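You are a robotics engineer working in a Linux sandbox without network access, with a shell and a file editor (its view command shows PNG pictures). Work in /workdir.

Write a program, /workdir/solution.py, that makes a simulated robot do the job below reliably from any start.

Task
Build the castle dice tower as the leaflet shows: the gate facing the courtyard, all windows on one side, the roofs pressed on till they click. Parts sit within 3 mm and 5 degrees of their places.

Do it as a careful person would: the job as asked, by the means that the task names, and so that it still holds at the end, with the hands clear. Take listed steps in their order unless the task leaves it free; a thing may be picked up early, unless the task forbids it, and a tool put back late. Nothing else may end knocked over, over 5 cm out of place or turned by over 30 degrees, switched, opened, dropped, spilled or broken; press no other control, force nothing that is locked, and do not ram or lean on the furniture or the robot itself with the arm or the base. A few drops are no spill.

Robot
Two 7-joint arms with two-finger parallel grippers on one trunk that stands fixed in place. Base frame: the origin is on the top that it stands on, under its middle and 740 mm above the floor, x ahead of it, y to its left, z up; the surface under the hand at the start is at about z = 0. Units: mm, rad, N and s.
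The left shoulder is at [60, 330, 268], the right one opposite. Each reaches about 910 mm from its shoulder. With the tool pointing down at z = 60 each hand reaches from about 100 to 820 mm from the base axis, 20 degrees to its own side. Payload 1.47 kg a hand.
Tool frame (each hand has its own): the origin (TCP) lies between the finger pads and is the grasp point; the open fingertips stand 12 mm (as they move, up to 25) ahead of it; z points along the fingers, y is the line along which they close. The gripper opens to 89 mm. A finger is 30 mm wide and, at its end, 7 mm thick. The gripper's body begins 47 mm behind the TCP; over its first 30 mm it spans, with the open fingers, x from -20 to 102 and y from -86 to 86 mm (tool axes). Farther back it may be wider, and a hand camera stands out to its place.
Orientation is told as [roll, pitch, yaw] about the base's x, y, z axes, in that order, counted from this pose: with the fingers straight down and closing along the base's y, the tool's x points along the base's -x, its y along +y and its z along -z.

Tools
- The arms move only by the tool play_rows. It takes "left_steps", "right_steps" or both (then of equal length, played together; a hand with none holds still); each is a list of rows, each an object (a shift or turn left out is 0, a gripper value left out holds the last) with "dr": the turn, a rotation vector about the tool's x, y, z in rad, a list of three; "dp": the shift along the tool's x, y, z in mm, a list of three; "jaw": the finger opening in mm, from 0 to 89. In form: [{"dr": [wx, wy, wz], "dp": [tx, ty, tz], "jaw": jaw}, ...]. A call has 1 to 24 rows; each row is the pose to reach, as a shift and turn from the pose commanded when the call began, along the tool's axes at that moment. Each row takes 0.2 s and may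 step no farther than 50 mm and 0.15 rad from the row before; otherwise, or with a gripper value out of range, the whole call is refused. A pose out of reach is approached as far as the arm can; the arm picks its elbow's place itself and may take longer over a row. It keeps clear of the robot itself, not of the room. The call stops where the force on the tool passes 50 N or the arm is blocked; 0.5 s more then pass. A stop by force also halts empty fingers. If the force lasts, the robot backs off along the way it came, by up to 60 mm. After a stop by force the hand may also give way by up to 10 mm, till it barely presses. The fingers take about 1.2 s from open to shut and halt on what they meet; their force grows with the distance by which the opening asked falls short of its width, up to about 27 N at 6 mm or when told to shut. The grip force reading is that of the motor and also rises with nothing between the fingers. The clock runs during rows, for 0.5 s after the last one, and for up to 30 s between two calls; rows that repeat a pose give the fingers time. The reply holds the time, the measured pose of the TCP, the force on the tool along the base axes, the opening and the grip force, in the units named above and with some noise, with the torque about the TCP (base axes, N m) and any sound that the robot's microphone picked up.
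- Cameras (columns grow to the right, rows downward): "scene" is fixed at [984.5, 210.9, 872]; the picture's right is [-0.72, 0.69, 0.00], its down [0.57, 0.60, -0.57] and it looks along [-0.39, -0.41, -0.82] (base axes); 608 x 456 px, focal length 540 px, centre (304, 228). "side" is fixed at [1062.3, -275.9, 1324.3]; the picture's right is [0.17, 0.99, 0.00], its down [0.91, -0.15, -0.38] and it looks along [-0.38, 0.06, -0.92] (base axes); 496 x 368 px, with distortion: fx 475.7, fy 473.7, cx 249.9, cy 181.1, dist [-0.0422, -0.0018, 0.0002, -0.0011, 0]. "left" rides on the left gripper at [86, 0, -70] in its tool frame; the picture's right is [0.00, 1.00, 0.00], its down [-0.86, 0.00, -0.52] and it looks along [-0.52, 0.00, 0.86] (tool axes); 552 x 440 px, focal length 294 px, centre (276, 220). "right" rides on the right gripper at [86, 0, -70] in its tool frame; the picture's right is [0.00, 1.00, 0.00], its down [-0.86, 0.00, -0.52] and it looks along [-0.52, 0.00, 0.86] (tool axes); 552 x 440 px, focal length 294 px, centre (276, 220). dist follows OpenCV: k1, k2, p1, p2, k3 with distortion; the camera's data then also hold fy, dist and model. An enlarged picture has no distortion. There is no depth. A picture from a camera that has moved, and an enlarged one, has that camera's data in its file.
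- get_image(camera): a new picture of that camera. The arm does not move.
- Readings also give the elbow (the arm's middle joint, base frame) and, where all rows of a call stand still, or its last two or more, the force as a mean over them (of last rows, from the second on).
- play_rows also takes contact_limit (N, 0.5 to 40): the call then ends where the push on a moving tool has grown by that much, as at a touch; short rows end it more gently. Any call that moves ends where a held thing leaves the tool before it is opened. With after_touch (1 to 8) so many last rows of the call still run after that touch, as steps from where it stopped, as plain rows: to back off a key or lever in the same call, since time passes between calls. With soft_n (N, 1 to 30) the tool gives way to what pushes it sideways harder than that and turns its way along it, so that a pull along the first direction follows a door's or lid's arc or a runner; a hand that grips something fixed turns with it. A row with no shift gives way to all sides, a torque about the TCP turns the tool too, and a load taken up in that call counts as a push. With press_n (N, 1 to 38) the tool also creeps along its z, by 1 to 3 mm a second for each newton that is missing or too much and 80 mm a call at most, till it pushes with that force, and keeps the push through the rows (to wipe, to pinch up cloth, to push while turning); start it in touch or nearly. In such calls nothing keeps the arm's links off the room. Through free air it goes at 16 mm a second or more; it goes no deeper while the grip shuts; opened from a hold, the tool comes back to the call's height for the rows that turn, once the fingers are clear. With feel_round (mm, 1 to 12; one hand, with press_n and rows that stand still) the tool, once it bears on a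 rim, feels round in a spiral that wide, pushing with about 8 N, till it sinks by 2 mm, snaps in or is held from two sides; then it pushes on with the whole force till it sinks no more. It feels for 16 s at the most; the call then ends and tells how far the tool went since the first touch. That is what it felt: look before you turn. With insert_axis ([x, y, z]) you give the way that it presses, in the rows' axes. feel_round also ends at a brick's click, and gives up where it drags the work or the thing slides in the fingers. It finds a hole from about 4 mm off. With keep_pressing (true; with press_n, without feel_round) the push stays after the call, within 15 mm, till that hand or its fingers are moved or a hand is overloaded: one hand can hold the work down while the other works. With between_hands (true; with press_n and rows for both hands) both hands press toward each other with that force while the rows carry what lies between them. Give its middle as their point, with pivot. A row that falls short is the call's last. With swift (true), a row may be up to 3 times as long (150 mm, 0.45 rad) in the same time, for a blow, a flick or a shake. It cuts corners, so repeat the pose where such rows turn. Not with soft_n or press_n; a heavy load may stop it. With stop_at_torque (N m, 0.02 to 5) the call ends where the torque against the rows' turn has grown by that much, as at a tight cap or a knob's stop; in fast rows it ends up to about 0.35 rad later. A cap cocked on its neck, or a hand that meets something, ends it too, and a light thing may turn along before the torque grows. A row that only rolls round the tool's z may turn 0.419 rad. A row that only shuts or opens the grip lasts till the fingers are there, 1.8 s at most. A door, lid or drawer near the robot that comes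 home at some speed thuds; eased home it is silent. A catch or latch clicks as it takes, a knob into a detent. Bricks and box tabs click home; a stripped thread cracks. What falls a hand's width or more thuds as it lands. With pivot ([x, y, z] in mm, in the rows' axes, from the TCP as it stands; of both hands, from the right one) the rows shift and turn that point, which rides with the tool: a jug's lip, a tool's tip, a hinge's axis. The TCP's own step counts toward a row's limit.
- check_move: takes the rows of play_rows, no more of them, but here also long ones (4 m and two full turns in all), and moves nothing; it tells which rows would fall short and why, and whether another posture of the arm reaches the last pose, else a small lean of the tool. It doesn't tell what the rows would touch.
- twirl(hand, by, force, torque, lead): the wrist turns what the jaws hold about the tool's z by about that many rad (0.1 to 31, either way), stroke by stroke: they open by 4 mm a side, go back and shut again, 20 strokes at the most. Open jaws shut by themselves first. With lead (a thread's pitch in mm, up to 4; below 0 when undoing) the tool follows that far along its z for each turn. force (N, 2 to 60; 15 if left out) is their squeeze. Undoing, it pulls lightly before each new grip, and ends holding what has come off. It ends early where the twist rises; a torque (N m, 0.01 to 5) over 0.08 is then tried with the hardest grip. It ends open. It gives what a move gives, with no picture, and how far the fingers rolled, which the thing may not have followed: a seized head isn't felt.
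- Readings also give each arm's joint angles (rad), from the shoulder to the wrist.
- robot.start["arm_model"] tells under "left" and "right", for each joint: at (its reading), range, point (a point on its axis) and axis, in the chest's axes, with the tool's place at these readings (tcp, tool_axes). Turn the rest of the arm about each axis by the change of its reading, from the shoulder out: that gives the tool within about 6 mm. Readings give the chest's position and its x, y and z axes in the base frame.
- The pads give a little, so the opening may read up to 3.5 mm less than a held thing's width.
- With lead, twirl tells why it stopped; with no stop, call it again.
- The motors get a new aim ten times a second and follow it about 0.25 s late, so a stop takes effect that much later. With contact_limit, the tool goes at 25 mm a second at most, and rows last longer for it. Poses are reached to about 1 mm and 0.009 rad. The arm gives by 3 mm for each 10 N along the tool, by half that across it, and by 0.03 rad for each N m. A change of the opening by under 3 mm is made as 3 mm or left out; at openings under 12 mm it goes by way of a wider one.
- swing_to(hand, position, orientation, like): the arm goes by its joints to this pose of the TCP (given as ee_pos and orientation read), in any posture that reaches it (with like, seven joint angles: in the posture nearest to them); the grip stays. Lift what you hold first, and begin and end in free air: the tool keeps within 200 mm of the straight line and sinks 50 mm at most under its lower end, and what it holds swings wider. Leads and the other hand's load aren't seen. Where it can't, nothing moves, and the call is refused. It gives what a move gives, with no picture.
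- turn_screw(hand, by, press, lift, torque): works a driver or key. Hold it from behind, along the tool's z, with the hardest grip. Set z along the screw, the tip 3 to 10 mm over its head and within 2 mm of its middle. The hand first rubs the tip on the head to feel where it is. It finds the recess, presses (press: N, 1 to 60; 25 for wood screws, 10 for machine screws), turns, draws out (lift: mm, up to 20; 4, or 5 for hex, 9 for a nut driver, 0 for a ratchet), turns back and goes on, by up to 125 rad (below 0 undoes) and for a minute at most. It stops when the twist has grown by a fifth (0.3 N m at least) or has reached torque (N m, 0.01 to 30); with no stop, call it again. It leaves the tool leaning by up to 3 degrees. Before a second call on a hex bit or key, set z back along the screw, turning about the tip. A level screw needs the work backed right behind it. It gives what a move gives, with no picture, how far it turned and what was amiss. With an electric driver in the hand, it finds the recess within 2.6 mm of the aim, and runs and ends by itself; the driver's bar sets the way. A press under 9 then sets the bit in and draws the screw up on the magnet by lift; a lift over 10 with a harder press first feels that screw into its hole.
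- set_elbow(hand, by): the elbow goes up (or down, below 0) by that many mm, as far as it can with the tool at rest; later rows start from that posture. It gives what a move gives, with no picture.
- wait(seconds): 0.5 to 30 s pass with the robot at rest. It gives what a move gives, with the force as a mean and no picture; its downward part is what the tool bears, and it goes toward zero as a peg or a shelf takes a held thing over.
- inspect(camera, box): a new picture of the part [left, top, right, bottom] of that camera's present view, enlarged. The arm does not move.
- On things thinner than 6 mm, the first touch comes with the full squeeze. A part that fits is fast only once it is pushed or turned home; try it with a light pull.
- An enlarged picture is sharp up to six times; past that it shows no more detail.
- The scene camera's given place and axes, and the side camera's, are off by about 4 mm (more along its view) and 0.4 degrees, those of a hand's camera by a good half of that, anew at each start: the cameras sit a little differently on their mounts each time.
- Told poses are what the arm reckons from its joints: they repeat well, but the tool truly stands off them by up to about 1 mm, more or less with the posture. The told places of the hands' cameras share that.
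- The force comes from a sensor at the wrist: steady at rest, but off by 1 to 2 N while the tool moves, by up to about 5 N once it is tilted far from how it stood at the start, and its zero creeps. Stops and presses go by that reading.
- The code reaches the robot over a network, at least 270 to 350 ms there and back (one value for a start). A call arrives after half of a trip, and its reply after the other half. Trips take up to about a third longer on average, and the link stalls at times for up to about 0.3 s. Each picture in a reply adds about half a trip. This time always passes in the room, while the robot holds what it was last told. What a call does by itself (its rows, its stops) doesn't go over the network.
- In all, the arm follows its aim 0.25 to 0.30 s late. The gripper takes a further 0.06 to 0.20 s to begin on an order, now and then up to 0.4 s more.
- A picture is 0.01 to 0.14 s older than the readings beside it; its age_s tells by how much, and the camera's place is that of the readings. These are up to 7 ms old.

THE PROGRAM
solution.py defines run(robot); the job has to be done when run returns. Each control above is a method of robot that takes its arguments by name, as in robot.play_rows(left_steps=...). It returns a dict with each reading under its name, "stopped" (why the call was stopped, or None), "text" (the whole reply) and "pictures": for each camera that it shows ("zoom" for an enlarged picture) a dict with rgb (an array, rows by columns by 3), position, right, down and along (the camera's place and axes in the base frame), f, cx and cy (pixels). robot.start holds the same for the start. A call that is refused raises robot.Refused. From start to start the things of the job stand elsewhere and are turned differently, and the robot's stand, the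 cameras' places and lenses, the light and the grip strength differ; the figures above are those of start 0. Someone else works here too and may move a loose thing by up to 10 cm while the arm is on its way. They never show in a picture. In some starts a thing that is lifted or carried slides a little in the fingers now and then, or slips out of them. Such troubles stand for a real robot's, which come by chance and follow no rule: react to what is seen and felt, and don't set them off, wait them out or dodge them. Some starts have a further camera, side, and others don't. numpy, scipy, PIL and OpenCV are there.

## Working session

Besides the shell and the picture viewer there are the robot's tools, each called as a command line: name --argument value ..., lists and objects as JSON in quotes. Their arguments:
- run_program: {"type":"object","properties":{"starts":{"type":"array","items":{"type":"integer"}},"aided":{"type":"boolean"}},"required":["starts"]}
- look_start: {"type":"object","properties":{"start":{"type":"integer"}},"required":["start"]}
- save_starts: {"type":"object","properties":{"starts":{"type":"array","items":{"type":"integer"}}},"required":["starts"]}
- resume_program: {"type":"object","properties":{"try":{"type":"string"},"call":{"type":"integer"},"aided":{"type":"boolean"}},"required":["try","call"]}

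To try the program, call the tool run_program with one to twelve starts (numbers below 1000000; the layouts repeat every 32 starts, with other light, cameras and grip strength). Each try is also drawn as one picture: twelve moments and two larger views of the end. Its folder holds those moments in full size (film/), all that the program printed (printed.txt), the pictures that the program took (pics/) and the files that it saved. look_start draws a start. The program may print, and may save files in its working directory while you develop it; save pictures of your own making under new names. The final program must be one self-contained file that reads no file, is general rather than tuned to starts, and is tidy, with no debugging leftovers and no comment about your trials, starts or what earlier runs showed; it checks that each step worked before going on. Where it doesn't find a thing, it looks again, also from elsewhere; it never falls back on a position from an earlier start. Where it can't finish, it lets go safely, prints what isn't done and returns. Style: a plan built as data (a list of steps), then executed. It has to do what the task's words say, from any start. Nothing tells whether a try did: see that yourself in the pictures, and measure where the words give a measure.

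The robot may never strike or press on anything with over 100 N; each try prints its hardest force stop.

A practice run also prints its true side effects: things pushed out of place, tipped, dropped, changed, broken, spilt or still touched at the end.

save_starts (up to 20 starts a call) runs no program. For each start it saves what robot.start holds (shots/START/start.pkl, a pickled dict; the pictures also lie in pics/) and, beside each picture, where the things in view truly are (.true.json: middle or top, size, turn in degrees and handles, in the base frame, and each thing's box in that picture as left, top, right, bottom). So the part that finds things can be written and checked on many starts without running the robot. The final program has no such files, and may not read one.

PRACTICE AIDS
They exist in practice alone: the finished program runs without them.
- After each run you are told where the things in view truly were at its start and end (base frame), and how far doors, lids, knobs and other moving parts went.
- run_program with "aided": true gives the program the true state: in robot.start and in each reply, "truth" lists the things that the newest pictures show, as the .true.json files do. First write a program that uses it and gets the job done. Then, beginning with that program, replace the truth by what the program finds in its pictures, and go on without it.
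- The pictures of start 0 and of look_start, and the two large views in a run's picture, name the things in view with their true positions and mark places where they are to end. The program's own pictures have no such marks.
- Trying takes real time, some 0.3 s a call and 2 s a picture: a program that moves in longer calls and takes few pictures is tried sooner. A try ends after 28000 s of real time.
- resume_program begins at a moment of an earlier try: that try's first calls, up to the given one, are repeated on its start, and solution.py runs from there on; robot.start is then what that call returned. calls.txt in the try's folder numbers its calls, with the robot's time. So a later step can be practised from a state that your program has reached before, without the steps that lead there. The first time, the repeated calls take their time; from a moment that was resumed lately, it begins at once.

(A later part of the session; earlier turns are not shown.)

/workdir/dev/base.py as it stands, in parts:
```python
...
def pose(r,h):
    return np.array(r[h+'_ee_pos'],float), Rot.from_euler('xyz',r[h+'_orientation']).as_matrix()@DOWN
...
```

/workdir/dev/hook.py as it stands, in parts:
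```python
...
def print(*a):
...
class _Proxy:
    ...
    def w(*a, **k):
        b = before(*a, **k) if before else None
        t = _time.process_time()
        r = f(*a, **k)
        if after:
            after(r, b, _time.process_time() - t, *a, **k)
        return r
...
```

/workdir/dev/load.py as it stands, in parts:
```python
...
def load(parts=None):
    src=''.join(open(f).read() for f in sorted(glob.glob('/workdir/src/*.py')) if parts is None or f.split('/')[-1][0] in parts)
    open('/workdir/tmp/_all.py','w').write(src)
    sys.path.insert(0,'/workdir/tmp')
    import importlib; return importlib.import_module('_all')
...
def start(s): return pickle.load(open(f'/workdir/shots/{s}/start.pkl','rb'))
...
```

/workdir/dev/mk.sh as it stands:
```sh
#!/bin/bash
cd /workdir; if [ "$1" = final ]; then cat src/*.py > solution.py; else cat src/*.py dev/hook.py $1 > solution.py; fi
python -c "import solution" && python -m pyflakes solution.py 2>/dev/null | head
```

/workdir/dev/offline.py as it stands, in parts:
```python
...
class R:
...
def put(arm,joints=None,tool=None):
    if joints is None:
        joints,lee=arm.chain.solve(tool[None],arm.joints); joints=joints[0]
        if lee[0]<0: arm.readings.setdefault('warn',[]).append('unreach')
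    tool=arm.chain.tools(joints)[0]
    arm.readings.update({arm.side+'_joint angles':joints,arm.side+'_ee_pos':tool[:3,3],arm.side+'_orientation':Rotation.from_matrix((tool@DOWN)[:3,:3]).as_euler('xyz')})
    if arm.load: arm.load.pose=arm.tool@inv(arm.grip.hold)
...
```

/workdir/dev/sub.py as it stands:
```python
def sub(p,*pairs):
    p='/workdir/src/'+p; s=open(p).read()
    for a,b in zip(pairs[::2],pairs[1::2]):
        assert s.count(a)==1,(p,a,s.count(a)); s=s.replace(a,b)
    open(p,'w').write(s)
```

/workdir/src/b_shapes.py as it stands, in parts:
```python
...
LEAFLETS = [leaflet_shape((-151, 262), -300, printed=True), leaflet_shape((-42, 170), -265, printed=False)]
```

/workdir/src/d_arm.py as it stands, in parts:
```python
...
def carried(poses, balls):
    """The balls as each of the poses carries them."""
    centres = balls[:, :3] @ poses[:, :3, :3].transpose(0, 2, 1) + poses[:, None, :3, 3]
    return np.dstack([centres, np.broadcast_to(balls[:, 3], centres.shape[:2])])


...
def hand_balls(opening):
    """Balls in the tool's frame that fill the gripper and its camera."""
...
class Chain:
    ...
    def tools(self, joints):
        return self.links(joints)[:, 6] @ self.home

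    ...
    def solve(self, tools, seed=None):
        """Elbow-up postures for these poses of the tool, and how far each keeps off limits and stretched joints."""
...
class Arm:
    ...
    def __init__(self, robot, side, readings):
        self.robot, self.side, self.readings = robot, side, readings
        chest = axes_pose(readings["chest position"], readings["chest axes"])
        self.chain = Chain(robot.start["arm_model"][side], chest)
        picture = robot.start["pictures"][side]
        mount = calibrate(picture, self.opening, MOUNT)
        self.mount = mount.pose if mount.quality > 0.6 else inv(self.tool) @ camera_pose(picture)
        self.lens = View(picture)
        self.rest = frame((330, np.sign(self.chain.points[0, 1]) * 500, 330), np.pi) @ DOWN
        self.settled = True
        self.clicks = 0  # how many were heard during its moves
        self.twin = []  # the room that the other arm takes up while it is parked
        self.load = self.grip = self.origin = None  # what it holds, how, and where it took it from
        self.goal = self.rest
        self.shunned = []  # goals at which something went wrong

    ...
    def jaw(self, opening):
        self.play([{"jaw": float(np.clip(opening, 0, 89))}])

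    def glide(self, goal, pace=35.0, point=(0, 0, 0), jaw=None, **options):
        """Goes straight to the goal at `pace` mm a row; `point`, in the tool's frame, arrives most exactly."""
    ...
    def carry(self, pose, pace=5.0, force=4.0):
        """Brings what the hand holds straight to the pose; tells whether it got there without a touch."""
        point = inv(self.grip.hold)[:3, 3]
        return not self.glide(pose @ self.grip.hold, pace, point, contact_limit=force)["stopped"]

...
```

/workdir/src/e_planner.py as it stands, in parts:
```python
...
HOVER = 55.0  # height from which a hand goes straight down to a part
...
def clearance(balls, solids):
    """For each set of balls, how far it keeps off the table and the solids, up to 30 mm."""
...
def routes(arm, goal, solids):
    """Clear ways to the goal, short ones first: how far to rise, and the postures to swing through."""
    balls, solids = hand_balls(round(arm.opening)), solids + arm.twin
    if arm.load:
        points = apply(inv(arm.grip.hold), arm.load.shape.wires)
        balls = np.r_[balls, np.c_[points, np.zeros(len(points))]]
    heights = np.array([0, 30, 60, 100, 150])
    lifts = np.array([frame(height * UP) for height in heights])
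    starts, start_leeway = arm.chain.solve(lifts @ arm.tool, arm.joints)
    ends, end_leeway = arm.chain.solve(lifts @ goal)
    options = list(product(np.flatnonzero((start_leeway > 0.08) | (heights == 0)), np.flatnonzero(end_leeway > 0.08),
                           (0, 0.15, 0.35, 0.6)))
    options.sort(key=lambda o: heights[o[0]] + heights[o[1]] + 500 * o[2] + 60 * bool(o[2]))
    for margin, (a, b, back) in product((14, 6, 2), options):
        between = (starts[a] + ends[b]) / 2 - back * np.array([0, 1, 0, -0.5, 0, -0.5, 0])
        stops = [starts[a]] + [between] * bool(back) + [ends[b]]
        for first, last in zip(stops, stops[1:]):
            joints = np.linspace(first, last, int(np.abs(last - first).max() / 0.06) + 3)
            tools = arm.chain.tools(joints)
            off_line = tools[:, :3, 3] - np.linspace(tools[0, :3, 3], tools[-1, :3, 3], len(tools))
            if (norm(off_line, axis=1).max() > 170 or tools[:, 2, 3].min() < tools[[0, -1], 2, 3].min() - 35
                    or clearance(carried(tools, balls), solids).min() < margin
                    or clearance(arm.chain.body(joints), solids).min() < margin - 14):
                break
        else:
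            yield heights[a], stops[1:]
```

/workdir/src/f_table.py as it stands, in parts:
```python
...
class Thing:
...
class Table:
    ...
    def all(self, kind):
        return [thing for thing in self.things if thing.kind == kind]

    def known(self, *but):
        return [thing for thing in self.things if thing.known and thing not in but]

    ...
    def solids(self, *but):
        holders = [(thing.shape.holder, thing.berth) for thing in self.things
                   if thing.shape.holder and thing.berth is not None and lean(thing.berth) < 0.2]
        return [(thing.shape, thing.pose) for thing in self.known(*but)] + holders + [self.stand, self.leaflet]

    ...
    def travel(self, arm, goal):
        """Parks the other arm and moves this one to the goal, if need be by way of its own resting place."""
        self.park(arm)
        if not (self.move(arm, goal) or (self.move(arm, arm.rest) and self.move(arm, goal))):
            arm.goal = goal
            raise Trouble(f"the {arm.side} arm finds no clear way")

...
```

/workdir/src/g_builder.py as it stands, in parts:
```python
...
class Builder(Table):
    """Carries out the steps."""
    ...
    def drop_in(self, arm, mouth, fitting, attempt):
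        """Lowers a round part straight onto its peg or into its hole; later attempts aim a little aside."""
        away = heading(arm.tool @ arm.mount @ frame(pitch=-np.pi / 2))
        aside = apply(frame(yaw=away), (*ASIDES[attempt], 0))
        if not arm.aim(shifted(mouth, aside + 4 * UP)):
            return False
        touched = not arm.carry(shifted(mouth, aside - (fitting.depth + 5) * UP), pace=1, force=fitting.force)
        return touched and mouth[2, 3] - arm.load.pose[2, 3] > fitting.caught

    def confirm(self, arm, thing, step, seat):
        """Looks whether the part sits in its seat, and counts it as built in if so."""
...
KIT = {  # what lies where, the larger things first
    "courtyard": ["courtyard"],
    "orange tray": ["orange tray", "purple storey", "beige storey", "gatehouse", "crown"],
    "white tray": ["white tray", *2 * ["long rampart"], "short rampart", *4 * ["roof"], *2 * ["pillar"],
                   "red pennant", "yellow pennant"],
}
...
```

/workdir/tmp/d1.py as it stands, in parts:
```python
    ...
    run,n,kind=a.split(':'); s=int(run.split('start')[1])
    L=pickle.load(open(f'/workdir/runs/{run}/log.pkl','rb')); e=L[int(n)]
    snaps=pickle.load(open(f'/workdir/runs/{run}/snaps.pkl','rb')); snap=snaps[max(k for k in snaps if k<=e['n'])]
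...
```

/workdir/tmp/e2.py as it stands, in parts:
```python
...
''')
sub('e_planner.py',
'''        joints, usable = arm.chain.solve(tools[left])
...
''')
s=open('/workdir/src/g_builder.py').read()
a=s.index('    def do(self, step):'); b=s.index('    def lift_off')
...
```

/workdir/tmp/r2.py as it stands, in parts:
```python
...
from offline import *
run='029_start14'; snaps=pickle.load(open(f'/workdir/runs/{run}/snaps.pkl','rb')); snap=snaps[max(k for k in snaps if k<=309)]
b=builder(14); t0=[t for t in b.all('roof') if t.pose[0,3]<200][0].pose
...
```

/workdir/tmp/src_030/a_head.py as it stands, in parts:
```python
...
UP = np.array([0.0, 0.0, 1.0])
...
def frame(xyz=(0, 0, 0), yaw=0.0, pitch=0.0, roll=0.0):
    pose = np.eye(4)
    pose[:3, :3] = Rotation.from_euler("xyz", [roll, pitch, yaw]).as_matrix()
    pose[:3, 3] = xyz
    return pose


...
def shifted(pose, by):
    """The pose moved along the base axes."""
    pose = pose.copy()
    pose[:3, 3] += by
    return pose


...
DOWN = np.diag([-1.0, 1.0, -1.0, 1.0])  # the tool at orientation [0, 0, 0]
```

View /workdir/runs/033_start129/film.png

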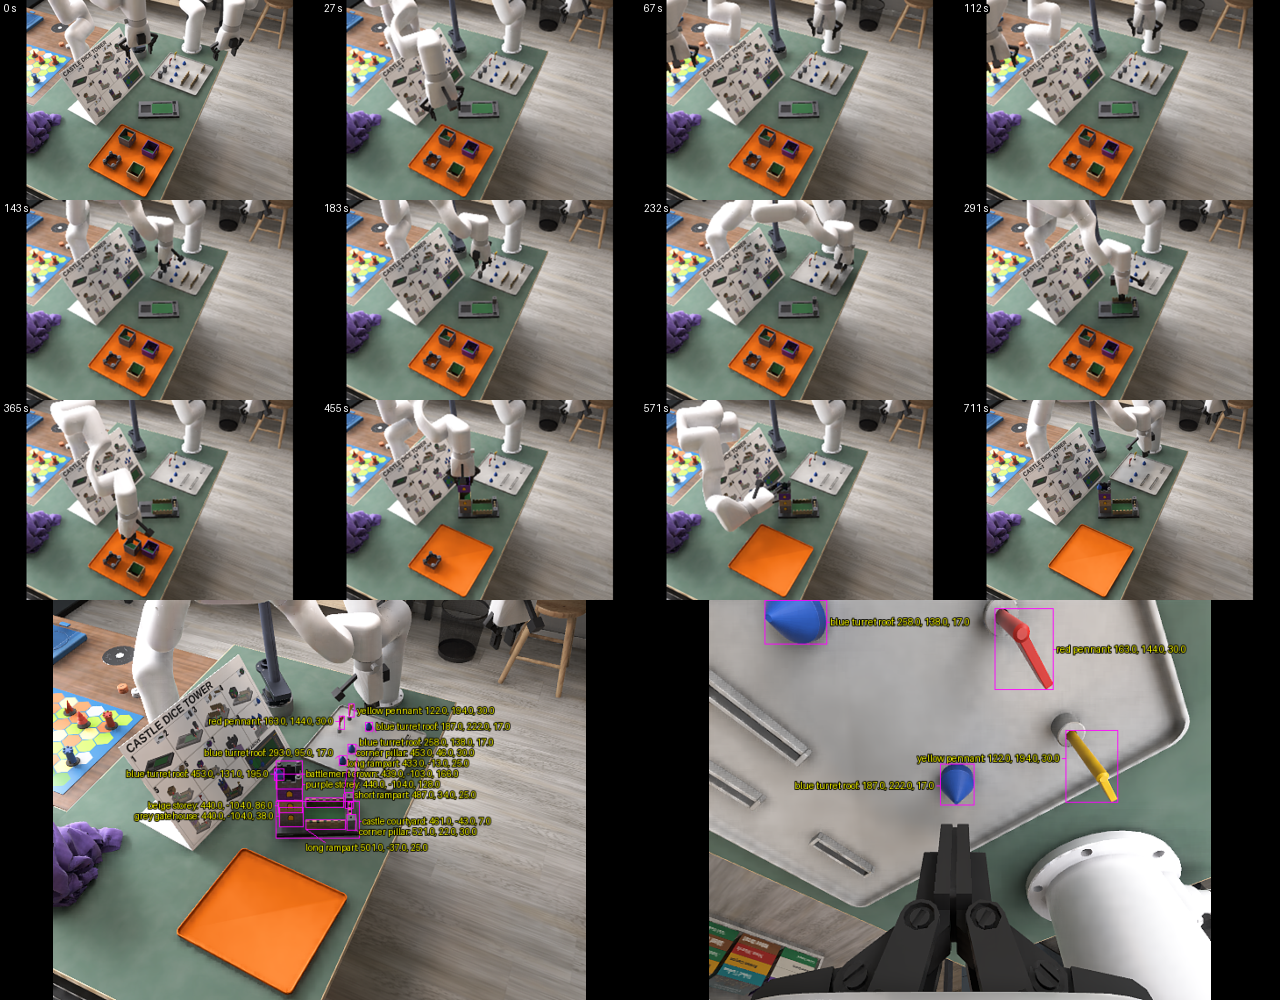

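```bash
cd /workdir; cat dev/offline.py; cat dev/resume.py
```

```text
"""a Builder set up from the truth of a saved start, with a purely kinematic robot"""
import sys; sys.path.insert(0,'/workdir/dev')
from load import *; from views import *
M=load(); globals().update({k:v for k,v in vars(M).items() if not k.startswith('__')})
np.set_printoptions(precision=2,suppress=True,linewidth=200)
LEAF=pickle.load(open('/workdir/tmp/leaf.pkl','rb'))
class R:
    class Refused(Exception): pass
def put(arm,joints=None,tool=None):
    if joints is None:
        joints,lee=arm.chain.solve(tool[None],arm.joints); joints=joints[0]
        if lee[0]<0: arm.readings.setdefault('warn',[]).append('unreach')
    tool=arm.chain.tools(joints)[0]
    arm.readings.update({arm.side+'_joint angles':joints,arm.side+'_ee_pos':tool[:3,3],arm.side+'_orientation':Rotation.from_matrix((tool@DOWN)[:3,:3]).as_euler('xyz')})
    if arm.load: arm.load.pose=arm.tool@inv(arm.grip.hold)
Arm.swing=lambda a,j:put(a,j)
Arm.glide=lambda a,g,*x,**k:put(a,tool=g)
Arm.jaw=lambda a,o:a.readings.update({a.side+'_opening':o})
def builder(s):
    r=R(); r.start=start(s)
    b=Builder(r,[Thing(kind,home) for home,kinds in KIT.items() for kind in kinds])
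    b.park()
    for t in truth(s):
        k=kind_of(t); p=true_pose(M,t)
        if t['tilt']>20: p=SHAPES[k].stood(p,4)
        th=[x for x in b.all(k) if not x.known]
        if th: b.relocate(th[0],p)
    def mean(*kinds): return np.mean([t.pose[:3,3] for t in b.known() if t.kind in kinds],0)
    lr=b.all('long rampart')[0].pose; h=heading(lr)
    sr=b.all('short rampart')[0].pose[:3,3]; d=(sr-mean('long rampart'))[:2]; 
    if d@[np.cos(h),np.sin(h)]<0: h+=np.pi
    b.relocate(b.all('white tray')[0],frame(sr*(1,1,0),h)@frame((-75,95,0),np.pi/2))
    b.relocate(b.all('orange tray')[0],frame(mean('gatehouse','crown','beige storey','purple storey')*(1,1,0),h+np.pi/2))
    b.leaflet=(LEAFLETS[0],LEAF[s][0]) if s!=25 else (LEAFLETS[1],frame((334,-117,0),44*DEG))
    return b
def desc(ways,final):
    if not ways: return 'NONE'
    return ('' if final else 'RELAY ')+'+'.join(f"{w.arm.side[0]} c{w.cost:.1f} t{lean(w.source@w.grip.hold@DOWN)/DEG:.0f}>{lean(w.end@w.grip.hold@DOWN)/DEG:.0f}" for w in ways)
def play(b,t,ways,spot=False):
    w=ways[0]; a=w.arm
    try:
        if a.opening>w.grip.opening+3: a.jaw(w.grip.opening)
        b.travel(a,shifted(w.source@w.grip.hold,HOVER*UP)); a.glide(w.source@w.grip.hold); a.jaw(w.grip.width); a.load,a.grip=t,w.grip
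        if spot:
            for k in range(1,11): a.glide(w.source@frame(yaw=k/10*heading(inv(w.source)@w.end))@w.grip.hold)
        else:
            a.glide(shifted(a.tool,HOVER*UP))
            if len(ways)>1:
                b.travel(a,w.end@w.grip.hold); g=a; w=ways[1]; a=w.arm; a.jaw(w.grip.opening)
                b.move(a,shifted(w.source@w.grip.hold,HOVER*UP)) or a.readings.setdefault("warn",[]).append("NOTAKE"); a.glide(w.source@w.grip.hold); a.jaw(w.grip.width); a.load,a.grip=t,w.grip
                g.load=None; g.glide(g.tool@frame((0,0,-80)))
            b.travel(a,shifted(w.end@w.grip.hold,HOVER*UP)); a.glide(w.end@w.grip.hold)
        t.pose=w.end; b.release(a)
        return ' '.join(a.readings.pop('warn',[]))
    except Trouble as e:
        for a in b.arms: a.load=None; put(a,a.chain.solve(a.rest[None])[0][0])
        t.pose=ways[-1].end
        return f' !!{e}'
def simulate(b,mess=None,quiet=True):
    out=[]
    for step in PLAN:
        if step.action=='turn':
            t=b.all(step.kind)[0]
            for k in range(4):
                if t.seat is None or not b.left_of(step): break
                w=best_turn(b.arms,t.shape,t.pose,-heading(t.seat),b.solids(t))
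                if not w: out.append('NOTURN'); break
                out.append(f'turn {heading(t.seat)/DEG:.0f} '+desc([w],1)+play(b,t,[w],True)); t.seat=inv(b.courtyard.pose)@w.end
        if step.action=='press':
            for t in b.all('roof'):
                if not best_touch(b.arms,[frame(apply(t.pose,26*UP),y,p) for y,p in product(np.arange(0,360,15)*DEG,(0,-.2,.2))],b.solids(*b.all('roof'))): out.append('press !!')
        if step.action=='check':
            try: assert b.hover_over(b.courtyard.middle); b.park()
            except Trouble as e: out.append(f'check !!{e}')
        if step.action!='fetch': continue
        while b.left_of(step):
            loose=[t for t in b.all(step.kind) if t.seat is None and t.known]
            if not loose: out.append(step.kind+' unseen'); break
            t=max(loose,key=lambda t:round(lean(t.pose)))
            tag=mess(b,t) if mess else ''
            seats=[seat@turn for seat in b.left_of(step) for turn in equal_turns(t.shape)]
            ds=[]; t0=time.time(); L='L'*int(lean(t.pose)>1); show=bool(tag); goals=[b.courtyard.pose@x for x in seats]
            for k in range(4):
                ways=b.choose(t,goals); final=ways and min(apart(ways[-1].end,g) for g in goals)<1
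                note=play(b,t,ways) if ways else ''; ds.append(desc(ways,final)+note)
                show|=not final or (ways[0].cost>1.5 and not L) or bool(note)
                if not ways or final: break
            if show: out.append(f"{t.kind[:5]}{L}{tag or ''} {' / '.join(ds)} ({time.time()-t0:.0f}s)")
            t.seat=inv(b.courtyard.pose)@ways[-1].end if ways and final else seats[0]; t.pose=b.courtyard.pose@t.seat
    return out
if __name__=='__main__':
    for s in map(int,sys.argv[1:]): print(s,' | '.join(simulate(builder(s))),flush=True)
"""resume.py RUN n [extra.py]: builds solution.py that starts from the snapshot at call n"""
import sys,pickle,subprocess
snap=pickle.load(open(f'/workdir/runs/{sys.argv[1]}/snaps.pkl','rb'))[int(sys.argv[2])]
open('/workdir/tmp/resume_extra.py','w').write(f'\n_RESUME = _pickle.loads({pickle.dumps(snap)!r})\n'+(open(sys.argv[3]).read() if len(sys.argv)>3 else ''))
subprocess.run(['/workdir/dev/mk.sh','tmp/resume_extra.py'])
```

```bash
cd /workdir; sed -n 244,262p runs/033_start129/calls.txt | cut -c1-400; cat dev/load.py; sed -n 1,60p dev/views.py; cat tmp/n1.py
```

```text
244 583.1 s wait
245 583.5 s inspect
246 591.5 s play_rows
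247 598.2 s swing_to
248 599.6 s wait
249 600.0 s inspect
250 603.1 s play_rows
251 606.4 s play_rows
252 608.0 s play_rows
253 609.7 s play_rows
254 634.0 s wait
255 634.5 s inspect
256 639.3 s play_rows
257 643.9 s play_rows
258 645.6 s play_rows
259 647.4 s play_rows
260 679.1 s play_rows
261 711.1 s play_rows
import glob,pickle,json,sys,time
G={}
def load(parts=None):
    src=''.join(open(f).read() for f in sorted(glob.glob('/workdir/src/*.py')) if parts is None or f.split('/')[-1][0] in parts)
    open('/workdir/tmp/_all.py','w').write(src)
    sys.path.insert(0,'/workdir/tmp')
    import importlib; return importlib.import_module('_all')
def truth(s):
    T=[]
    for f in glob.glob(f'/workdir/shots/{s%32}/pics/*.true.json'):
        for t in json.load(open(f))['things']:
            if not any(u['name']==t['name'] and u['centre']==t['centre'] for u in T): T.append(t)
    return T
def start(s): return pickle.load(open(f'/workdir/shots/{s}/start.pkl','rb'))
def draw(view,items,im=None,gamma=.8):
    import cv2,numpy as np
    if im is None: im=(255*(view.rgb[...,::-1]/255.)**gamma).astype('u1').copy()
    for it in items:
        shape,pose=it[:2]; others=it[2] if len(it)>2 else ()
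        _,px,_=view.edge_points(shape,pose,others)
        for u in px: cv2.circle(im,tuple(np.round(u*16).astype(int)),13,(0,255,0) if len(it)<4 else it[3],-1,cv2.LINE_AA,4)
    return im
def sheet(ims,n,out,size=None):
    import cv2,numpy as np
    size=size or ims[0].shape[1::-1]
    ims=[cv2.resize(i,size,interpolation=cv2.INTER_AREA) for i in ims]
    while len(ims)%n: ims.append(ims[0]*0)
    cv2.imwrite(out,np.vstack([np.hstack(ims[i:i+n]) for i in range(0,len(ims),n)]))
import pickle,cv2,numpy as np
def view_of(M,e):
    return M.View(dict(f=e['f'],cx=e['cx'],cy=e['cy'],rgb=cv2.imdecode(e['png'],1)),e['pose'],e['mat'])
KIND={'courtyard':'courtyard','gatehouse':'gatehouse','beige':'beige storey','purple':'purple storey','crown':'crown','long':'long rampart','short':'short rampart','pillar':'pillar','red':'red pennant','yellow':'yellow pennant','roof':'roof'}
def kind_of(t): return [v for k,v in KIND.items() if k in t['name'].split()][0]
def true_pose(M,t):
    k=kind_of(t); sh=M.SHAPES[k]; yaw=np.radians(t['yaw'])
    if k=='short rampart': yaw+=np.pi/2
    rot=M.frame(yaw=yaw)
    if t['tilt']>20: rot=M.frame(yaw=yaw)@M.frame(pitch=np.radians(t['tilt']))
    return M.shifted(rot,np.array(t['centre'])-M.apply(rot,sh.middle))
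import sys; sys.path.insert(0,'/workdir/dev')
from offline import *
import warnings; warnings.simplefilter('ignore')
seed=int(sys.argv[1])
for s in map(int,sys.argv[2:]):
    rng=np.random.default_rng(seed*100+s); b=builder(s)
    for t in b.things:
        if t.kind in GROUNDS: n=frame((*rng.uniform(-2,2,2),0))
        else: n=frame((*rng.uniform(-1.5,1.5,2),rng.uniform(-2,0.5)))
        t.pose=n@t.pose; t.berth=t.pose
    b.leaflet=b.leaflet[0],frame((*rng.uniform(-18,18,2),0))@b.leaflet[1]@frame(yaw=rng.uniform(-2,2)*DEG)
    out=[o for o in simulate(b) if not (o.startswith('turn') and '!' not in o and 'unr' not in o)]
    print(s,' | '.join(out),flush=True)
```

```bash
cd /workdir; cat > tmp/s1.py <<'E'
import sys; sys.path.insert(0,'/workdir/dev')
from offline import *
def from_snap(run,n):
    snap=pickle.load(open(f'/workdir/runs/{run}/snaps.pkl','rb'))[n]
    s=int(run.split('start')[1])%32
    r=R(); r.start=dict(start(s),arm_model=snap['arm_model'])
    b=Builder(r,[Thing(kind,home) for home,kinds in KIT.items() for kind in kinds])
    for t,d in zip(b.things,snap['things']): vars(t).update(d)
    b.leaflet=LEAFLETS[snap['leaflet'][0]],snap['leaflet'][1]
    for a in b.arms: put(a,a.chain.solve(a.rest[None])[0][0])
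    return b,pickle.load(open(f'/workdir/runs/{run}/log.pkl','rb'))
if __name__=='__main__':
  for run,n,look in (('033_start129',245,49),('033_start153',None,53),('030_start110',279,53)):
    if n is None: n=[k for k in pickle.load(open(f'/workdir/runs/{run}/snaps.pkl','rb')) if 286<k<293][0]
    b,log=from_snap(run,n); a=b.arms[1]
    tool=log[look]['tool']; j,lee=a.chain.solve(tool[None]); put(a,j[0]); a.jaw(21)
    print(run,j,lee,tool[:3,3])
    names=[t.kind for t in b.known()]
    sol=b.solids()+a.twin
    for h in (-55,0,30,60,100,150):
        for seed in (None,j[0]):
            jj,lee=a.chain.solve(shifted(tool,h*UP)[None],seed)
            body=a.chain.body(jj); hand=carried(a.chain.tools(jj),hand_balls(21))
            cb=[clearance(body,[x])[0] for x in sol]; ch=[clearance(hand,[x])[0] for x in sol]
            print(h,jj[0],lee,'body',np.round(cb[-4:]),'hand',np.round(ch[-4:]),round(min(ch[:-4])))
E
OMP_NUM_THREADS=1 python tmp/s1.py
```

```text
033_start129 [[1.33 0.41 0.   1.97 0.06 0.64 2.83]] [0.22] [188.2 219.3  85.9]
-55 [1.33 0.52 0.   1.98 0.07 0.51 2.82] [0.23] body [25. 30. 30. 16.] hand [4. 4. 4. 4.] -1
-55 [1.33 0.52 0.   1.98 0.07 0.51 2.82] [0.23] body [26. 30. 30. 16.] hand [4. 4. 4. 4.] -1
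0 [1.33 0.41 0.   1.97 0.06 0.64 2.83] [0.22] body [25. 30. 30. 16.] hand [30. 30. 30.  5.] 30
0 [1.33 0.41 0.   1.97 0.06 0.64 2.83] [0.22] body [25. 30. 30. 16.] hand [30. 30. 30.  5.] 30
30 [1.33 0.36 0.   1.95 0.05 0.71 2.84] [0.21] body [30. 30. 30. 16.] hand [30. 30. 30.  5.] 30
30 [ 1.33  0.36 -0.    1.95  0.05  0.71  2.84] [0.22] body [30. 30. 30. 16.] hand [30. 30. 30.  5.] 30
60 [1.33 0.31 0.   1.92 0.05 0.78 2.84] [0.21] body [30. 30. 30. 16.] hand [30. 30. 30.  5.] 30
60 [ 1.33  0.31 -0.    1.92  0.05  0.78  2.84] [0.21] body [30. 30. 30. 16.] hand [30. 30. 30.  5.] 30
100 [1.33 0.26 0.   1.87 0.05 0.88 2.85] [0.2] body [30. 30. 30. 16.] hand [30. 30. 30.  5.] 30
100 [ 1.34  0.26 -0.01  1.87  0.05  0.88  2.85] [0.21] body [30. 30. 30. 16.] hand [30. 30. 30.  5.] 30
150 [1.33 0.21 0.   1.79 0.04 1.02 2.86] [0.2] body [30. 30. 30. 16.] hand [30. 30. 30.  5.] 30
150 [ 1.34  0.22 -0.01  1.78  0.04  1.02  2.85] [0.2] body [30. 30. 30. 16.] hand [30. 30. 30.  5.] 30
033_start153 [[1.3  0.54 0.   1.71 0.14 0.97 0.95]] [0.92] [191.2 224.3  86.1]
-55 [1.3  0.64 0.   1.73 0.15 0.85 0.93] [0.8] body [30. 30. 30. 12.] hand [4. 4. 4. 4.] -1
-55 [1.3  0.64 0.   1.73 0.15 0.85 0.93] [0.8] body [30. 30. 30. 12.] hand [4. 4. 4. 4.] -1
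0 [1.3  0.54 0.   1.71 0.14 0.97 0.95] [0.92] body [30. 30. 30. 12.] hand [30. 30. 30.  4.] 30
0 [1.3  0.54 0.   1.71 0.14 0.97 0.95] [0.92] body [30. 30. 30. 12.] hand [30. 30. 30.  4.] 30
30 [1.3  0.5  0.   1.68 0.13 1.03 0.96] [0.98] body [30. 30. 30. 12.] hand [30. 30. 30.  4.] 30
30 [ 1.3   0.5  -0.    1.68  0.13  1.03  0.96] [0.98] body [30. 30. 30. 12.] hand [30. 30. 30.  4.] 30
60 [1.3  0.46 0.   1.65 0.13 1.1  0.97] [1.05] body [30. 30. 30. 12.] hand [30. 30. 30.  4.] 30
60 [ 1.3   0.46 -0.    1.65  0.13  1.1   0.96] [1.05] body [30. 30. 30. 12.] hand [30. 30. 30.  4.] 30
100 [1.3  0.42 0.   1.59 0.12 1.2  0.98] [1.04] body [30. 30. 30. 12.] hand [30. 30. 30.  3.] 30
100 [ 1.3   0.42 -0.01  1.59  0.12  1.2   0.98] [1.04] body [30. 30. 30. 12.] hand [30. 30. 30.  3.] 30
150 [1.29 0.4  0.   1.49 0.12 1.33 0.99] [0.94] body [30. 30. 30. 12.] hand [30. 30. 30.  3.] 30
150 [ 1.3   0.4  -0.01  1.49  0.12  1.33  0.99] [0.94] body [30. 30. 30. 12.] hand [30. 30. 30.  3.] 30
030_start110 [[ 1.3   0.5   0.    1.77  0.14  0.94 -2.17]] [0.89] [187.2 213.6  85.7]
-55 [ 1.31  0.6   0.    1.79  0.15  0.82 -2.19] [0.77] body [30. 30. 30. 13.] hand [4. 4. 4. 4.] -1
-55 [ 1.3   0.6   0.01  1.79  0.15  0.82 -2.18] [0.77] body [30. 30. 30. 13.] hand [4. 4. 4. 4.] -1
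0 [ 1.3   0.5   0.    1.77  0.14  0.94 -2.17] [0.89] body [30. 30. 30. 13.] hand [30. 30. 30.  5.] 29
0 [ 1.3   0.5   0.    1.77  0.14  0.94 -2.17] [0.89] body [30. 30. 30. 13.] hand [30. 30. 30.  5.] 29
30 [ 1.3   0.46  0.    1.75  0.13  1.01 -2.16] [0.9] body [30. 30. 30. 13.] hand [30. 30. 30. -4.] 30
30 [ 1.3   0.46 -0.    1.75  0.13  1.01 -2.16] [0.9] body [30. 30. 30. 13.] hand [30. 30. 30. -4.] 30
60 [ 1.3   0.42  0.    1.71  0.12  1.08 -2.15] [0.91] body [30. 30. 30. 13.] hand [30. 30. 30. -4.] 30
60 [ 1.3   0.42 -0.    1.71  0.13  1.08 -2.15] [0.9] body [30. 30. 30. 13.] hand [30. 30. 30. -4.] 30
100 [ 1.3   0.38  0.    1.66  0.12  1.18 -2.14] [0.92] body [30. 30. 30. 13.] hand [30. 30. 30. -4.] 30
100 [ 1.3   0.38 -0.01  1.66  0.12  1.18 -2.14] [0.92] body [30. 30. 30. 13.] hand [30. 30. 30. -4.] 30
150 [ 1.3   0.35  0.    1.56  0.11  1.31 -2.12] [0.93] body [30. 30. 30. 13.] hand [30. 30. 30. -4.] 30
150 [ 1.3   0.35 -0.01  1.56  0.12  1.31 -2.12] [0.93] body [30. 30. 30. 13.] hand [30. 30. 30. -4.] 30
```

```bash
cd /workdir; awk '/#323 /,/#386 /' runs/033_start138/dev.txt | cut -c1-250 | sed -n 8,75p; echo; awk '/look 5 /,/#39 /' runs/033_start138/dev.txt | cut -c1-200 | grep -v "is_gone\|candidates" | head -90
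```

```text
    #327 t756 l swing move<park n1  p[330.6 499.8 329.8] F[-0.8 -0.4  0.3] o29.6  
    #328 t758 r play_ move<travel n3  p[ 329.2 -499.9  360.5] F[ 0.5  0.1 -0.4] o33.2  
    #329 t760 r swing move<travel n1  p[536.2  19.6 186.2] F[ 0.1  0.3 -0.5] o33.2  
    #330 t762 r play_ move<travel n5  p[536.3  19.1  86. ] F[ 0.4  0.3 -0.2] o33.2  
    #332 look 67 sight
      sight roof q0.80 d[-0.11 -0.11  0.46] r[-0.12  0.07 -1.05]
      search roof 1s 0.81@536,19 0.30@540,24L 0.17@533,23L 0.17@542,12L 0.16@537,26L 0.14@542,22L
      seen roof [536.16  18.94   3.76] h-2.2 l0.2
    #333 t767 r play_ take<fetch n3  p[536.4  19.3  69.8] F[ 0.5  0.4 -0.1] o33.2  
    #334 t770 r play_ take<fetch n12 {'contact_limit': 5} p[536.5  18.6  31.3] F[ 0.2  0.3 -0.1] o33.2  
    #335 t772 r play_ jaw<take n1  p[536.5  18.6  31.3] F[ 0.5  0.2 -0.1] o20.8  
    #336 t774 r play_ fetch<attempt n4  p[536.2  18.9  85.9] F[ 0.5  0.2 -0.2] o20.8  
    #337 t775 r play_ move<travel n3  p[535.9  18.4 116.6] F[ 0.2  0.3 -0.2] o20.8  
    #338 t778 r swing move<travel n1  p[ 632.3 -182.3  324.2] F[ 0.2  0.6 -0.4] o20.8  
    #339 t779 r play_ move<travel n4  p[ 632.5 -181.8  263.6] F[ 0.4  0.3 -0.2] o20.8  
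    #340 t782 r play_ mouth_seen<build_in n8 {'contact_limit': 4.0} p[ 632.8 -181.6  236.1] F[ 0.3  0.4 -0.2] o20.8  
    #342 look 68 mouth_seen
      measure_load roof q0.73 d[ 0.55  0.03 -0.53] r[0.16 0.06 0.06]
      wide q0.62 d[ 0.64  0.03 -0.66] r[0.16 0.15 0.06]
      holds d[ 0.55  0.03 -0.53] r[0.16 0.06 0.06] in tool [-0.39  0.03 28.07]
      follow crown q0.88 d[ 0.59 -0.91 -0.81] r[-0.   -0.    0.11]
    #343 t787 r play_ mouth_seen<build_in n6 {'contact_limit': 4.0} p[ 632.3 -181.   221.3] F[0.4 0.4 0. ] o20.8  
    #345 look 69 mouth_seen
      measure_load roof q0.70 d[-0.01  0.03  0.01] r[ 0.15 -0.09  0.03]
      wide q0.63 d[ 0.65  0.62 14.67] r[-0.    0.11  0.  ]
      holds d[-0.01  0.03  0.01] r[ 0.15 -0.09  0.03] in tool [-0.38  0.06 28.06]
      follow crown q0.88 d[-0.19  0.16  0.24] r[-0.    0.    0.02]
    #346 t791 r play_ aim<drop_in n3 {'contact_limit': 4.0} p[ 633.7 -180.7  217.1] F[ 0.4  0.5 -0.2] o20.8  
         rel d[0.03 0.63 3.39] r[0.42 0.05 0.16]
    #347 t792 r play_ aim<drop_in n3 {'contact_limit': 4.0} p[ 633.8 -180.8  218. ] F[ 0.4  0.4 -0.5] o20.8  
         rel d[0.25 0.22 4.3 ] r[-0.61 -0.18  0.1 ]
    #348 t797 r play_ drop_in<build_in n16 {'contact_limit': 6} p[ 634.6 -180.7  208.3] F[0.1 0.4 5. ] o20.8  
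         rel d[-0.06  1.33 -5.41] r[0.02 0.34 0.16]
   in roof attempt 0 False d[-0.06  1.33 -5.41] r[0.02 0.34 0.16]
      holds d[-3.66  0.08  4.25] r[-0. -0. -0.] in tool [ 3.28  0.12 23.82]
    #349 t798 r play_ build_in<fetch n4  p[ 633.9 -180.7  217.4] F[ 0.4  0.2 -0.4] o20.8  
    #350 t800 r play_ mouth_seen<build_in n3 {'contact_limit': 4.0} p[ 632.4 -184.8  217.2] F[ 0.4  0.5 -0.3] o20.8  
    #352 look 70 mouth_seen
      measure_load roof q0.40 d[ 0.6   0.58 -0.16] r[-0.   -1.73 -0.11]
      wide q0.61 d[-0.02  0.18 -0.09] r[ 0.28 -0.31  0.06]
      holds d[ 3.64 -0.02 -4.33] r[0.13 0.41 0.06] in tool [-0.36  0.12 28.14]
      follow crown q0.90 d[ 0.01  0.1  -0.29] r[-0.    0.   -0.15]
    #353 t804 r play_ aim<drop_in n3 {'contact_limit': 4.0} p[ 633.4 -181.6  217.3] F[ 0.5  0.2 -0.1] o20.8  
         rel d[0.81 0.35 3.79] r[0.26 0.46 0.16]
    #354 t806 r play_ aim<drop_in n3 {'contact_limit': 4.0} p[ 633.2 -180.   217.3] F[ 0.4  0.4 -0.2] o20.8  
         rel d[-0.48 -0.28  3.8 ] r[-0.77 -0.17  0.21]
    #355 t807 r play_ aim<drop_in n3 {'contact_limit': 4.0} p[ 633.5 -181.3  217.1] F[ 0.3  0.5 -0.2] o20.8  
         rel d[0.69 0.35 3.6 ] r[0.03 0.12 0.15]
    #356 t812 r play_ drop_in<build_in n16 {'contact_limit': 6} p[ 634.1 -180.2  208.2] F[ 0.4 -0.4  5.2] o20.8  
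         rel d[-0.33  0.81 -5.3 ] r[-0.37  0.    0.21]
   in roof attempt 1 False d[-0.33  0.81 -5.3 ] r[-0.37  0.    0.21]
      holds d[-3.64  0.09  4.17] r[ 0. -0.  0.] in tool [ 3.25  0.18 23.95]
    #357 t813 r play_ build_in<fetch n4  p[ 633.4 -179.9  216.9] F[ 0.3  0.4 -0.4] o20.8  
    #358 t815 r play_ mouth_seen<build_in n3 {'contact_limit': 4.0} p[ 634.5 -183.7  217. ] F[ 0.3  0.5 -0.2] o20.8  
    #360 look 71 mouth_seen
      measure_load roof q0.39 d[ 0.55  0.56 -0.14] r[-0.18 -1.46 -0.13]
      wide q0.57 d[ 3.94 -2.04 -3.97] r[0.4  1.43 0.39]
      holds d[ 3.86 -0.08 -4.45] r[0.02 0.04 0.07] in tool [-0.58  0.13 28.43]
      follow crown q0.90 d[0.5  0.26 0.31] r[-0.    0.    0.36]
    #361 t819 r play_ aim<drop_in n4 {'contact_limit': 4.0} p[ 632.5 -178.4  218.1] F[ 0.5  0.5 -0.3] o20.8  
         rel d[-1.26 -0.37  4.01] r[-0.23 -0.25 -0.13]
    #362 t823 r play_ drop_in<build_in n16 {'contact_limit': 6} p[ 633.1 -178.7  213. ] F[0.2 0.6 0.5] o20.8  stopped in row 12 (right hand): the force on the tool changed by as much as was asked; the
         rel d[-0.99  0.36 -1.09] r[ 0.06 -0.14 -0.12]
   in roof attempt 2 False d[-0.99  0.36 -1.09] r[ 0.06 -0.14 -0.12]
    #363 t824 r play_ build_in<fetch n4  p[ 632.5 -178.8  221.7] F[ 0.4  0.3 -0.3] o20.8  
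    #364 t826 r play_ mouth_seen<build_in n3 {'contact_limit': 4.0} p[ 632.8 -180.   221.4] F[ 0.3  0.3 -0.3] o20.8  
    #366 look 72 mouth_seen
      measure_load roof q0.68 d[ 0.07 -0.02  0.01] r[ 0.07 -0.34  0.04]

    #17 look 5 overview
      search white tray 2s 1.00@561,109 1.00@561,109 0.59@598,107 0.59@599,107 0.54@574,121 0.18@560,99
      seen white tray [560.62 108.56   0.  ] h177.6 l0.0
      search long rampart 3s 0.80@655,59 0.45@660,153 0.32@661,67 0.31@662,49 0.31@620,63L 0.23@665,25
    #18 look 6 take_stock
      take_stock long rampart q0.75 d[-0.34  0.17  0.27] r[ 0.24  0.14 -0.06]
      search long rampart 3s 0.74@655,59 0.25@659,52 0.24@611,60 0.19@646,61 0.18@655,42 0.20@604,12L
      seen long rampart [654.88  58.8    4.43] h87.6 l0.3
    #19 look 7 take_stock
      take_stock long rampart q0.30 d[ 0.42  0.39 -0.94] r[-0.08  0.02 -0.14]
      search long rampart 2s 0.32@661,188 0.28@660,171 0.10@667,182 0.09@659,170 0.12@688,184L 0.07@660,183
      take_stock long rampart q0.43 d[ 11.4    3.9  -16.27] r[ 3.08 -8.99 -1.18]
      search short rampart 3s 0.92@660,178 0.92@660,178 0.87@654,41 0.85@656,84 0.46@659,35 0.33@658,186
      seen short rampart [660.39 178.38   3.89] h87.8 l0.0
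      search roof 1s 0.73@532,61L 0.70@519,130L 0.62@544,183 0.60@544,183 0.54@537,19 0.45@532,66
    #20 look 8 take_stock
      take_stock roof q0.79 d[0.99 0.66 0.18] r[-1.41  0.25 -0.71]
      search roof 1s 0.82@532,60L 0.73@519,130L 0.62@536,19 0.27@520,135 0.30@522,132L 0.28@527,131L
      seen roof [531.12  60.49  15.61] h-106.1 l117.0
    #21 look 9 take_stock
      take_stock roof q0.79 d[ 0.97  0.34 -0.08] r[-0.86  0.33 -0.44]
      search roof 1s 0.86@544,183 0.79@518,130L 0.67@518,130L 0.46@549,179L 0.30@520,135 0.31@550,181L
      seen roof [543.81 183.25   4.32] h-0.6 l0.1
    #22 look 10 take_stock
      take_stock roof q0.67 d[-0.79  0.   -0.38] r[-0.02  0.01 -1.16]
      search roof 1s 0.83@532,60L 0.67@536,19 0.24@533,66 0.28@543,20L 0.26@542,17L 0.24@532,17L
      take_stock roof q0.85 d[-0.58  0.02 -0.8 ] r[ 0.29  2.85 -0.9 ]
      seen roof [536.28  19.05   3.3 ] h-1.2 l0.0
    #23 look 11 take_stock
      take_stock roof q0.21 d[ 0.7  -1.06 -0.31] r[-2.42 -0.05 -1.22]
      search roof 1s 0.78@543,184 0.77@518,130L 0.76@518,130L 0.46@549,178L 0.25@524,137 0.28@550,180L
      seen roof [518.32 129.95  16.02] h-135.7 l117.2
      search pillar 11s 0.75@468,17 0.75@468,17 0.73@470,72 0.72@470,72 0.55@435,73L 0.54@433,18L
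    #24 look 12 take_stock
      take_stock pillar q0.75 d[-0.22 -0.14  0.05] r[ 0.07  0.39 -0.17]
      search pillar 3s 0.75@468,17 0.75@468,17 0.68@470,72 0.44@433,18L 0.37@458,72 0.36@423,18L
      seen pillar [468.13  17.03   3.84] h-2.1 l0.4
    #25 look 13 take_stock
      take_stock pillar q0.73 d[ 0.01  0.09 -0.04] r[-0.07  0.4   0.29]
      search pillar 3s 0.73@470,72 0.73@470,72 0.72@468,17 0.72@468,17 0.51@433,18L 0.45@436,74L
      seen pillar [470.39  71.8    3.72] h-2.8 l0.4
      search red pennant 3s 0.64@471,132 0.59@467,135L 0.53@467,135 0.56@467,135L 0.41@480,128 0.38@481,152
    #26 look 14 take_stock
      take_stock red pennant q0.83 d[-0.94 -1.94  0.08] r[-2.21  0.98 -0.42]
      search red pennant 4s 0.83@473,131 0.68@473,132 0.66@470,133 0.50@473,132 0.35@467,135L 0.31@481,128L
      seen red pennant [473.38 131.41   3.89] h87.2 l2.3
      search yellow pennant 2s 0.77@475,197 0.65@461,211 0.58@470,202 0.61@469,202L 0.56@468,203 0.55@474,198
    #27 look 15 take_stock
      take_stock yellow pennant q0.82 d[-1.06 -1.56  0.03] r[-1.79  0.74  0.25]
      search yellow pennant 3s 0.83@477,196 0.67@476,196 0.58@472,200 0.43@475,197 0.37@466,204L 0.37@466,205L
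      seen yellow pennant [476.52 195.7    4.02] h88.3 l3.0
    #28 t113 l swing move<park n1  p[329.6 500.1 329.7] F[0.1 0.1 0.1] o88.8  
    #29 t115 r swing move<travel n1  p[ 597.8 -167.9  284.7] F[ 0.   0.7 -0.3] o88.8  
    #31 look 16 overview
      search long rampart 1s 0.42@776,-269L 0.28@740,-274 0.28@738,-238 0.30@741,-286L 0.25@740,-264 0.12@681,22L
    #32 look 17 take_stock
      take_stock long rampart q0.29 d[ 0.27  0.06 -0.21] r[-0.15 -0.16  0.02]
      search long rampart 1s 0.30@740,-282 0.28@740,-251 0.30@743,-285L 0.25@740,-334 0.23@740,-302 0.22@777,-337L
      take_stock long rampart q0.40 d[-9.08 13.83  7.34] r[-19.7    6.67 -18.5 ]
    #33 t125 r swing move<travel n1  p[ 542.  -506.5  290.3] F[-0.2  0.5 -0.2] o88.8  
    #35 look 18 overview
      search long rampart 3s 0.58@741,-450L 0.44@740,-417L 0.35@596,-554 0.30@601,-595 0.26@658,-588 0.19@602,-614
    #36 look 19 take_stock
      take_stock long rampart q0.35 d[ 0.05 -0.34  0.26] r[-0.26 -0.    0.  ]
      search long rampart 4s 0.40@741,-451L 0.35@741,-400L 0.34@741,-374L 0.32@741,-431L 0.30@775,-451L 0.27@775,-429L
      take_stock long rampart q0.45 d[-3.57  6.95 -2.55] r[-2.22  3.81 11.2 ]
    #37 look 20 take_stock
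      take_stock long rampart q0.32 d[ 0.43 -0.25  0.25] r[-0.26  0.03 -0.  ]
      search long rampart 4s 0.32@741,-431L 0.29@741,-397L 0.29@741,-406L 0.27@741,-352L 0.26@775,-404L 0.25@775,-424L
      take_stock long rampart q0.38 d[-4.46 11.58 -4.22] r[-2.15  4.61 13.51]
    #38 t147 r swing move<park n1  p[ 330.  -499.3  330.4] F[-0.1  0.3 -0.3] o88.8  
    #39 t149 l swing move<travel n1  p[680.7 101.3 289.2] F[ 0.5  0.  -0.7] o88.8  
```

```bash
cd /workdir; cp -r src tmp/src_033; cat > tmp/e.py <<'E'
import sys; sys.path.insert(0,'/workdir/dev')
from sub import sub
sub('e_planner.py',
'''    """Clear ways to the goal, short ones first: how far to rise, and the postures to swing through."""
    balls, solids = hand_balls(round(arm.opening)), solids + arm.twin
''','''    """Clear ways to the goal, short ones first: how far to rise, and the postures to swing through."""
    def room(joints, some):
        hand = carried(arm.chain.tools(joints), balls)
        return min(clearance(hand, some).min(), clearance(arm.chain.body(joints), some).min() + 14)

    def is_clear(first, last, demands):
        joints = np.linspace(first, last, int(np.abs(last - first).max() / 0.06) + 3)
        path = arm.chain.tools(joints)[:, :3, 3]
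        return (norm(path - np.linspace(path[0], path[-1], len(path)), axis=1).max() < 170
                and path[:, 2].min() > path[[0, -1], 2].min() - 35
                and all(room(joints, some) > margin for some, margin in demands))

    balls, solids = hand_balls(round(arm.opening)), solids + arm.twin
''',
'''    for margin, (a, b, back) in product((14, 6, 2), options):
''','''    gaps = [room(arm.joints, [solid]) for solid in solids]
    # from a tight spot, it is enough to come hardly nearer to what is near already
    escape = [([solid for solid, gap in zip(solids, gaps) if gap > 5], 2)]
    escape += [([solid], gap - 3) for solid, gap in zip(solids, gaps) if gap <= 5]
    for demands, (a, b, back) in product(([(solids, 14)], [(solids, 6)], [(solids, 2)], escape), options):
''',
'''        for first, last in zip(stops, stops[1:]):
            joints = np.linspace(first, last, int(np.abs(last - first).max() / 0.06) + 3)
            tools = arm.chain.tools(joints)
            off_line = tools[:, :3, 3] - np.linspace(tools[0, :3, 3], tools[-1, :3, 3], len(tools))
            if (norm(off_line, axis=1).max() > 170 or tools[:, 2, 3].min() < tools[[0, -1], 2, 3].min() - 35
                    or clearance(carried(tools, balls), solids).min() < margin
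                    or clearance(arm.chain.body(joints), solids).min() < margin - 14):
                break
        else:
            yield heights[a], stops[1:]
''','''        if all(is_clear(first, last, demands) for first, last in zip(stops, stops[1:])):
            yield heights[a], stops[1:]
''')
sub('g_builder.py',
'''        touched = not arm.carry(shifted(mouth, aside - (fitting.depth + 5) * UP), pace=1, force=fitting.force)
        return touched and mouth[2, 3] - arm.load.pose[2, 3] > fitting.caught
''','''        touched = not arm.carry(shifted(mouth, aside - (fitting.depth + 5) * UP), pace=1, force=fitting.force)
        sunk = mouth[2, 3] - arm.load.pose[2, 3]
        return sunk > fitting.caught and (touched or sunk < fitting.depth + 2.5)
''')
E
python tmp/e.py; cat > tmp/s2.py <<'E'
import sys; sys.path.insert(0,'/workdir/tmp')
from s1 import *
for run,n,look in (('033_start129',245,49),('033_start153',None,53),('030_start110',279,53)):
    if n is None: n=[k for k in pickle.load(open(f'/workdir/runs/{run}/snaps.pkl','rb')) if 286<k<293][0]
    for d in ((0,0,0),(-3,3,0),(-6,6,0),(-12,12,0)):
        b,log=from_snap(run,n); a=b.arms[1]
        tool=shifted(log[look]['tool'],d); j,lee=a.chain.solve(tool[None]); put(a,j[0]); a.jaw(21)
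        t=time.time()
        r=[next(routes(a,g,b.solids()),None) for g in (a.rest,frame((450,-100,300),np.pi)@DOWN)]
        print(run,d,[x and (x[0],len(x[1])) for x in r],round(time.time()-t,1))
E
OMP_NUM_THREADS=1 python tmp/s2.py
```

```text
033_start129 (0, 0, 0) [(np.int64(0), 2), (np.int64(0), 1)] 2.2
033_start129 (-3, 3, 0) [(np.int64(0), 2), (np.int64(0), 1)] 3.3
033_start129 (-6, 6, 0) [(np.int64(0), 2), (np.int64(0), 1)] 2.2
033_start129 (-12, 12, 0) [(np.int64(0), 2), (np.int64(0), 1)] 2.0
033_start153 (0, 0, 0) [(np.int64(0), 2), (np.int64(0), 1)] 1.0
033_start153 (-3, 3, 0) [(np.int64(30), 2), (np.int64(0), 1)] 1.5
033_start153 (-6, 6, 0) [(np.int64(0), 2), (np.int64(0), 1)] 1.6
033_start153 (-12, 12, 0) [(np.int64(30), 2), (np.int64(0), 1)] 1.6
030_start110 (0, 0, 0) [(np.int64(0), 2), None] 2.5
030_start110 (-3, 3, 0) [(np.int64(0), 2), (np.int64(0), 2)] 2.2
030_start110 (-6, 6, 0) [(np.int64(0), 2), (np.int64(0), 2)] 2.2
030_start110 (-12, 12, 0) [(np.int64(0), 2), (np.int64(0), 1)] 2.0
```

```bash
cd /workdir; python - <<'E'
p='/workdir/dev/offline.py'; s=open(p).read()
s=s.replace("b.travel(a,shifted(w.source@w.grip.hold,HOVER*UP)); a.glide(w.source@w.grip.hold); a.jaw(w.grip.width); a.load,a.grip=t,w.grip\n        if spot:",
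"b.travel(a,shifted(w.source@w.grip.hold,HOVER*UP)); w.source=shifted(w.source,np.r_[_rng.uniform(-3,3,2),0]); a.glide(w.source@w.grip.hold); a.jaw(w.grip.width); a.load,a.grip=t,w.grip\n        if spot:")
s=s.replace("class R:","_rng=np.random.default_rng()\nclass R:")
open(p,'w').write(s)
E
export OMP_NUM_THREADS=1; (for seed in 1 2 3; do python tmp/n1.py $seed 1 14 19 25 28; done > tmp/o1.txt 2>&1 &) ; for seed in 4 5 6; do python tmp/n1.py $seed 1 14 19 25 28; done > tmp/o2.txt 2>&1; sleep 20; cat tmp/o1.txt tmp/o2.txt | cut -c1-420
```

```text
1 roof r c1.5 t8>8 (6s) | yello r c2.7 t23>23 (3s)
14 yello r c2.2 t15>15 (3s)
19 roof r c1.6 t8>7 (4s) | yello l c2.3 t30>30 (0s)
25 roof r c1.5 t8>7 (4s) | yello r c2.3 t23>22 (2s)
28 roof r c1.6 t8>8 (4s) | yello r c2.5 t15>15 (2s)
1 yello r c2.7 t23>23 (2s)
14 yello r c2.2 t15>15 (2s)
19 roof r c1.6 t8>7 (3s) | yello l c2.3 t30>30 (0s)
25 roof r c1.8 t8>7 (4s) | yello r c2.4 t23>22 (1s)
28 roof r c1.6 t8>8 (3s) | yello r c2.5 t15>15 (2s)
1 yello r c2.7 t23>23 (3s)
14 yello r c2.2 t15>15 (3s)
19 yello l c2.3 t30>30 (1s)
25 roof r c1.8 t8>7 (6s) | yello r c2.4 t23>22 (3s)
28 roof r c1.6 t8>8 (5s) | yello r c2.4 t15>15 (3s)
1 roof r c1.5 t8>8 (5s) | yello r c2.7 t23>23 (3s)
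14 yello r c2.2 t15>15 (2s)
19 roof r c1.6 t8>7 (3s) | yello l c2.3 t30>30 (0s)
25 roof r c1.8 t8>7 (4s) | yello r c2.4 t23>22 (1s)
28 roof r c1.6 t8>8 (3s) | yello r c2.4 t15>15 (1s)
1 roof NONE (57s) | yello r c2.7 t23>23 (2s)
14 yello r c2.2 t15>15 (3s)
19 roof r c1.6 t8>8 (6s) | yello l c2.3 t30>30 (1s)
25 roof r c1.8 t8>7 (6s) | yello r c2.3 t23>22 (3s)
28 roof r c1.6 t8>8 (4s) | yello r c2.4 t15>15 (2s)
1 roof r c1.5 t8>8 (5s) | yello r c2.7 t23>23 (2s)
14 yello r c2.2 t15>15 (2s)
19 roof r c1.6 t8>7 (6s) | yello l c2.3 t30>30 (1s)
25 roof r c1.8 t8>7 (6s) | yello r c2.4 t23>22 (3s)
28 roof r c1.6 t8>8 (4s) | yello r c2.5 t15>15 (3s)
```

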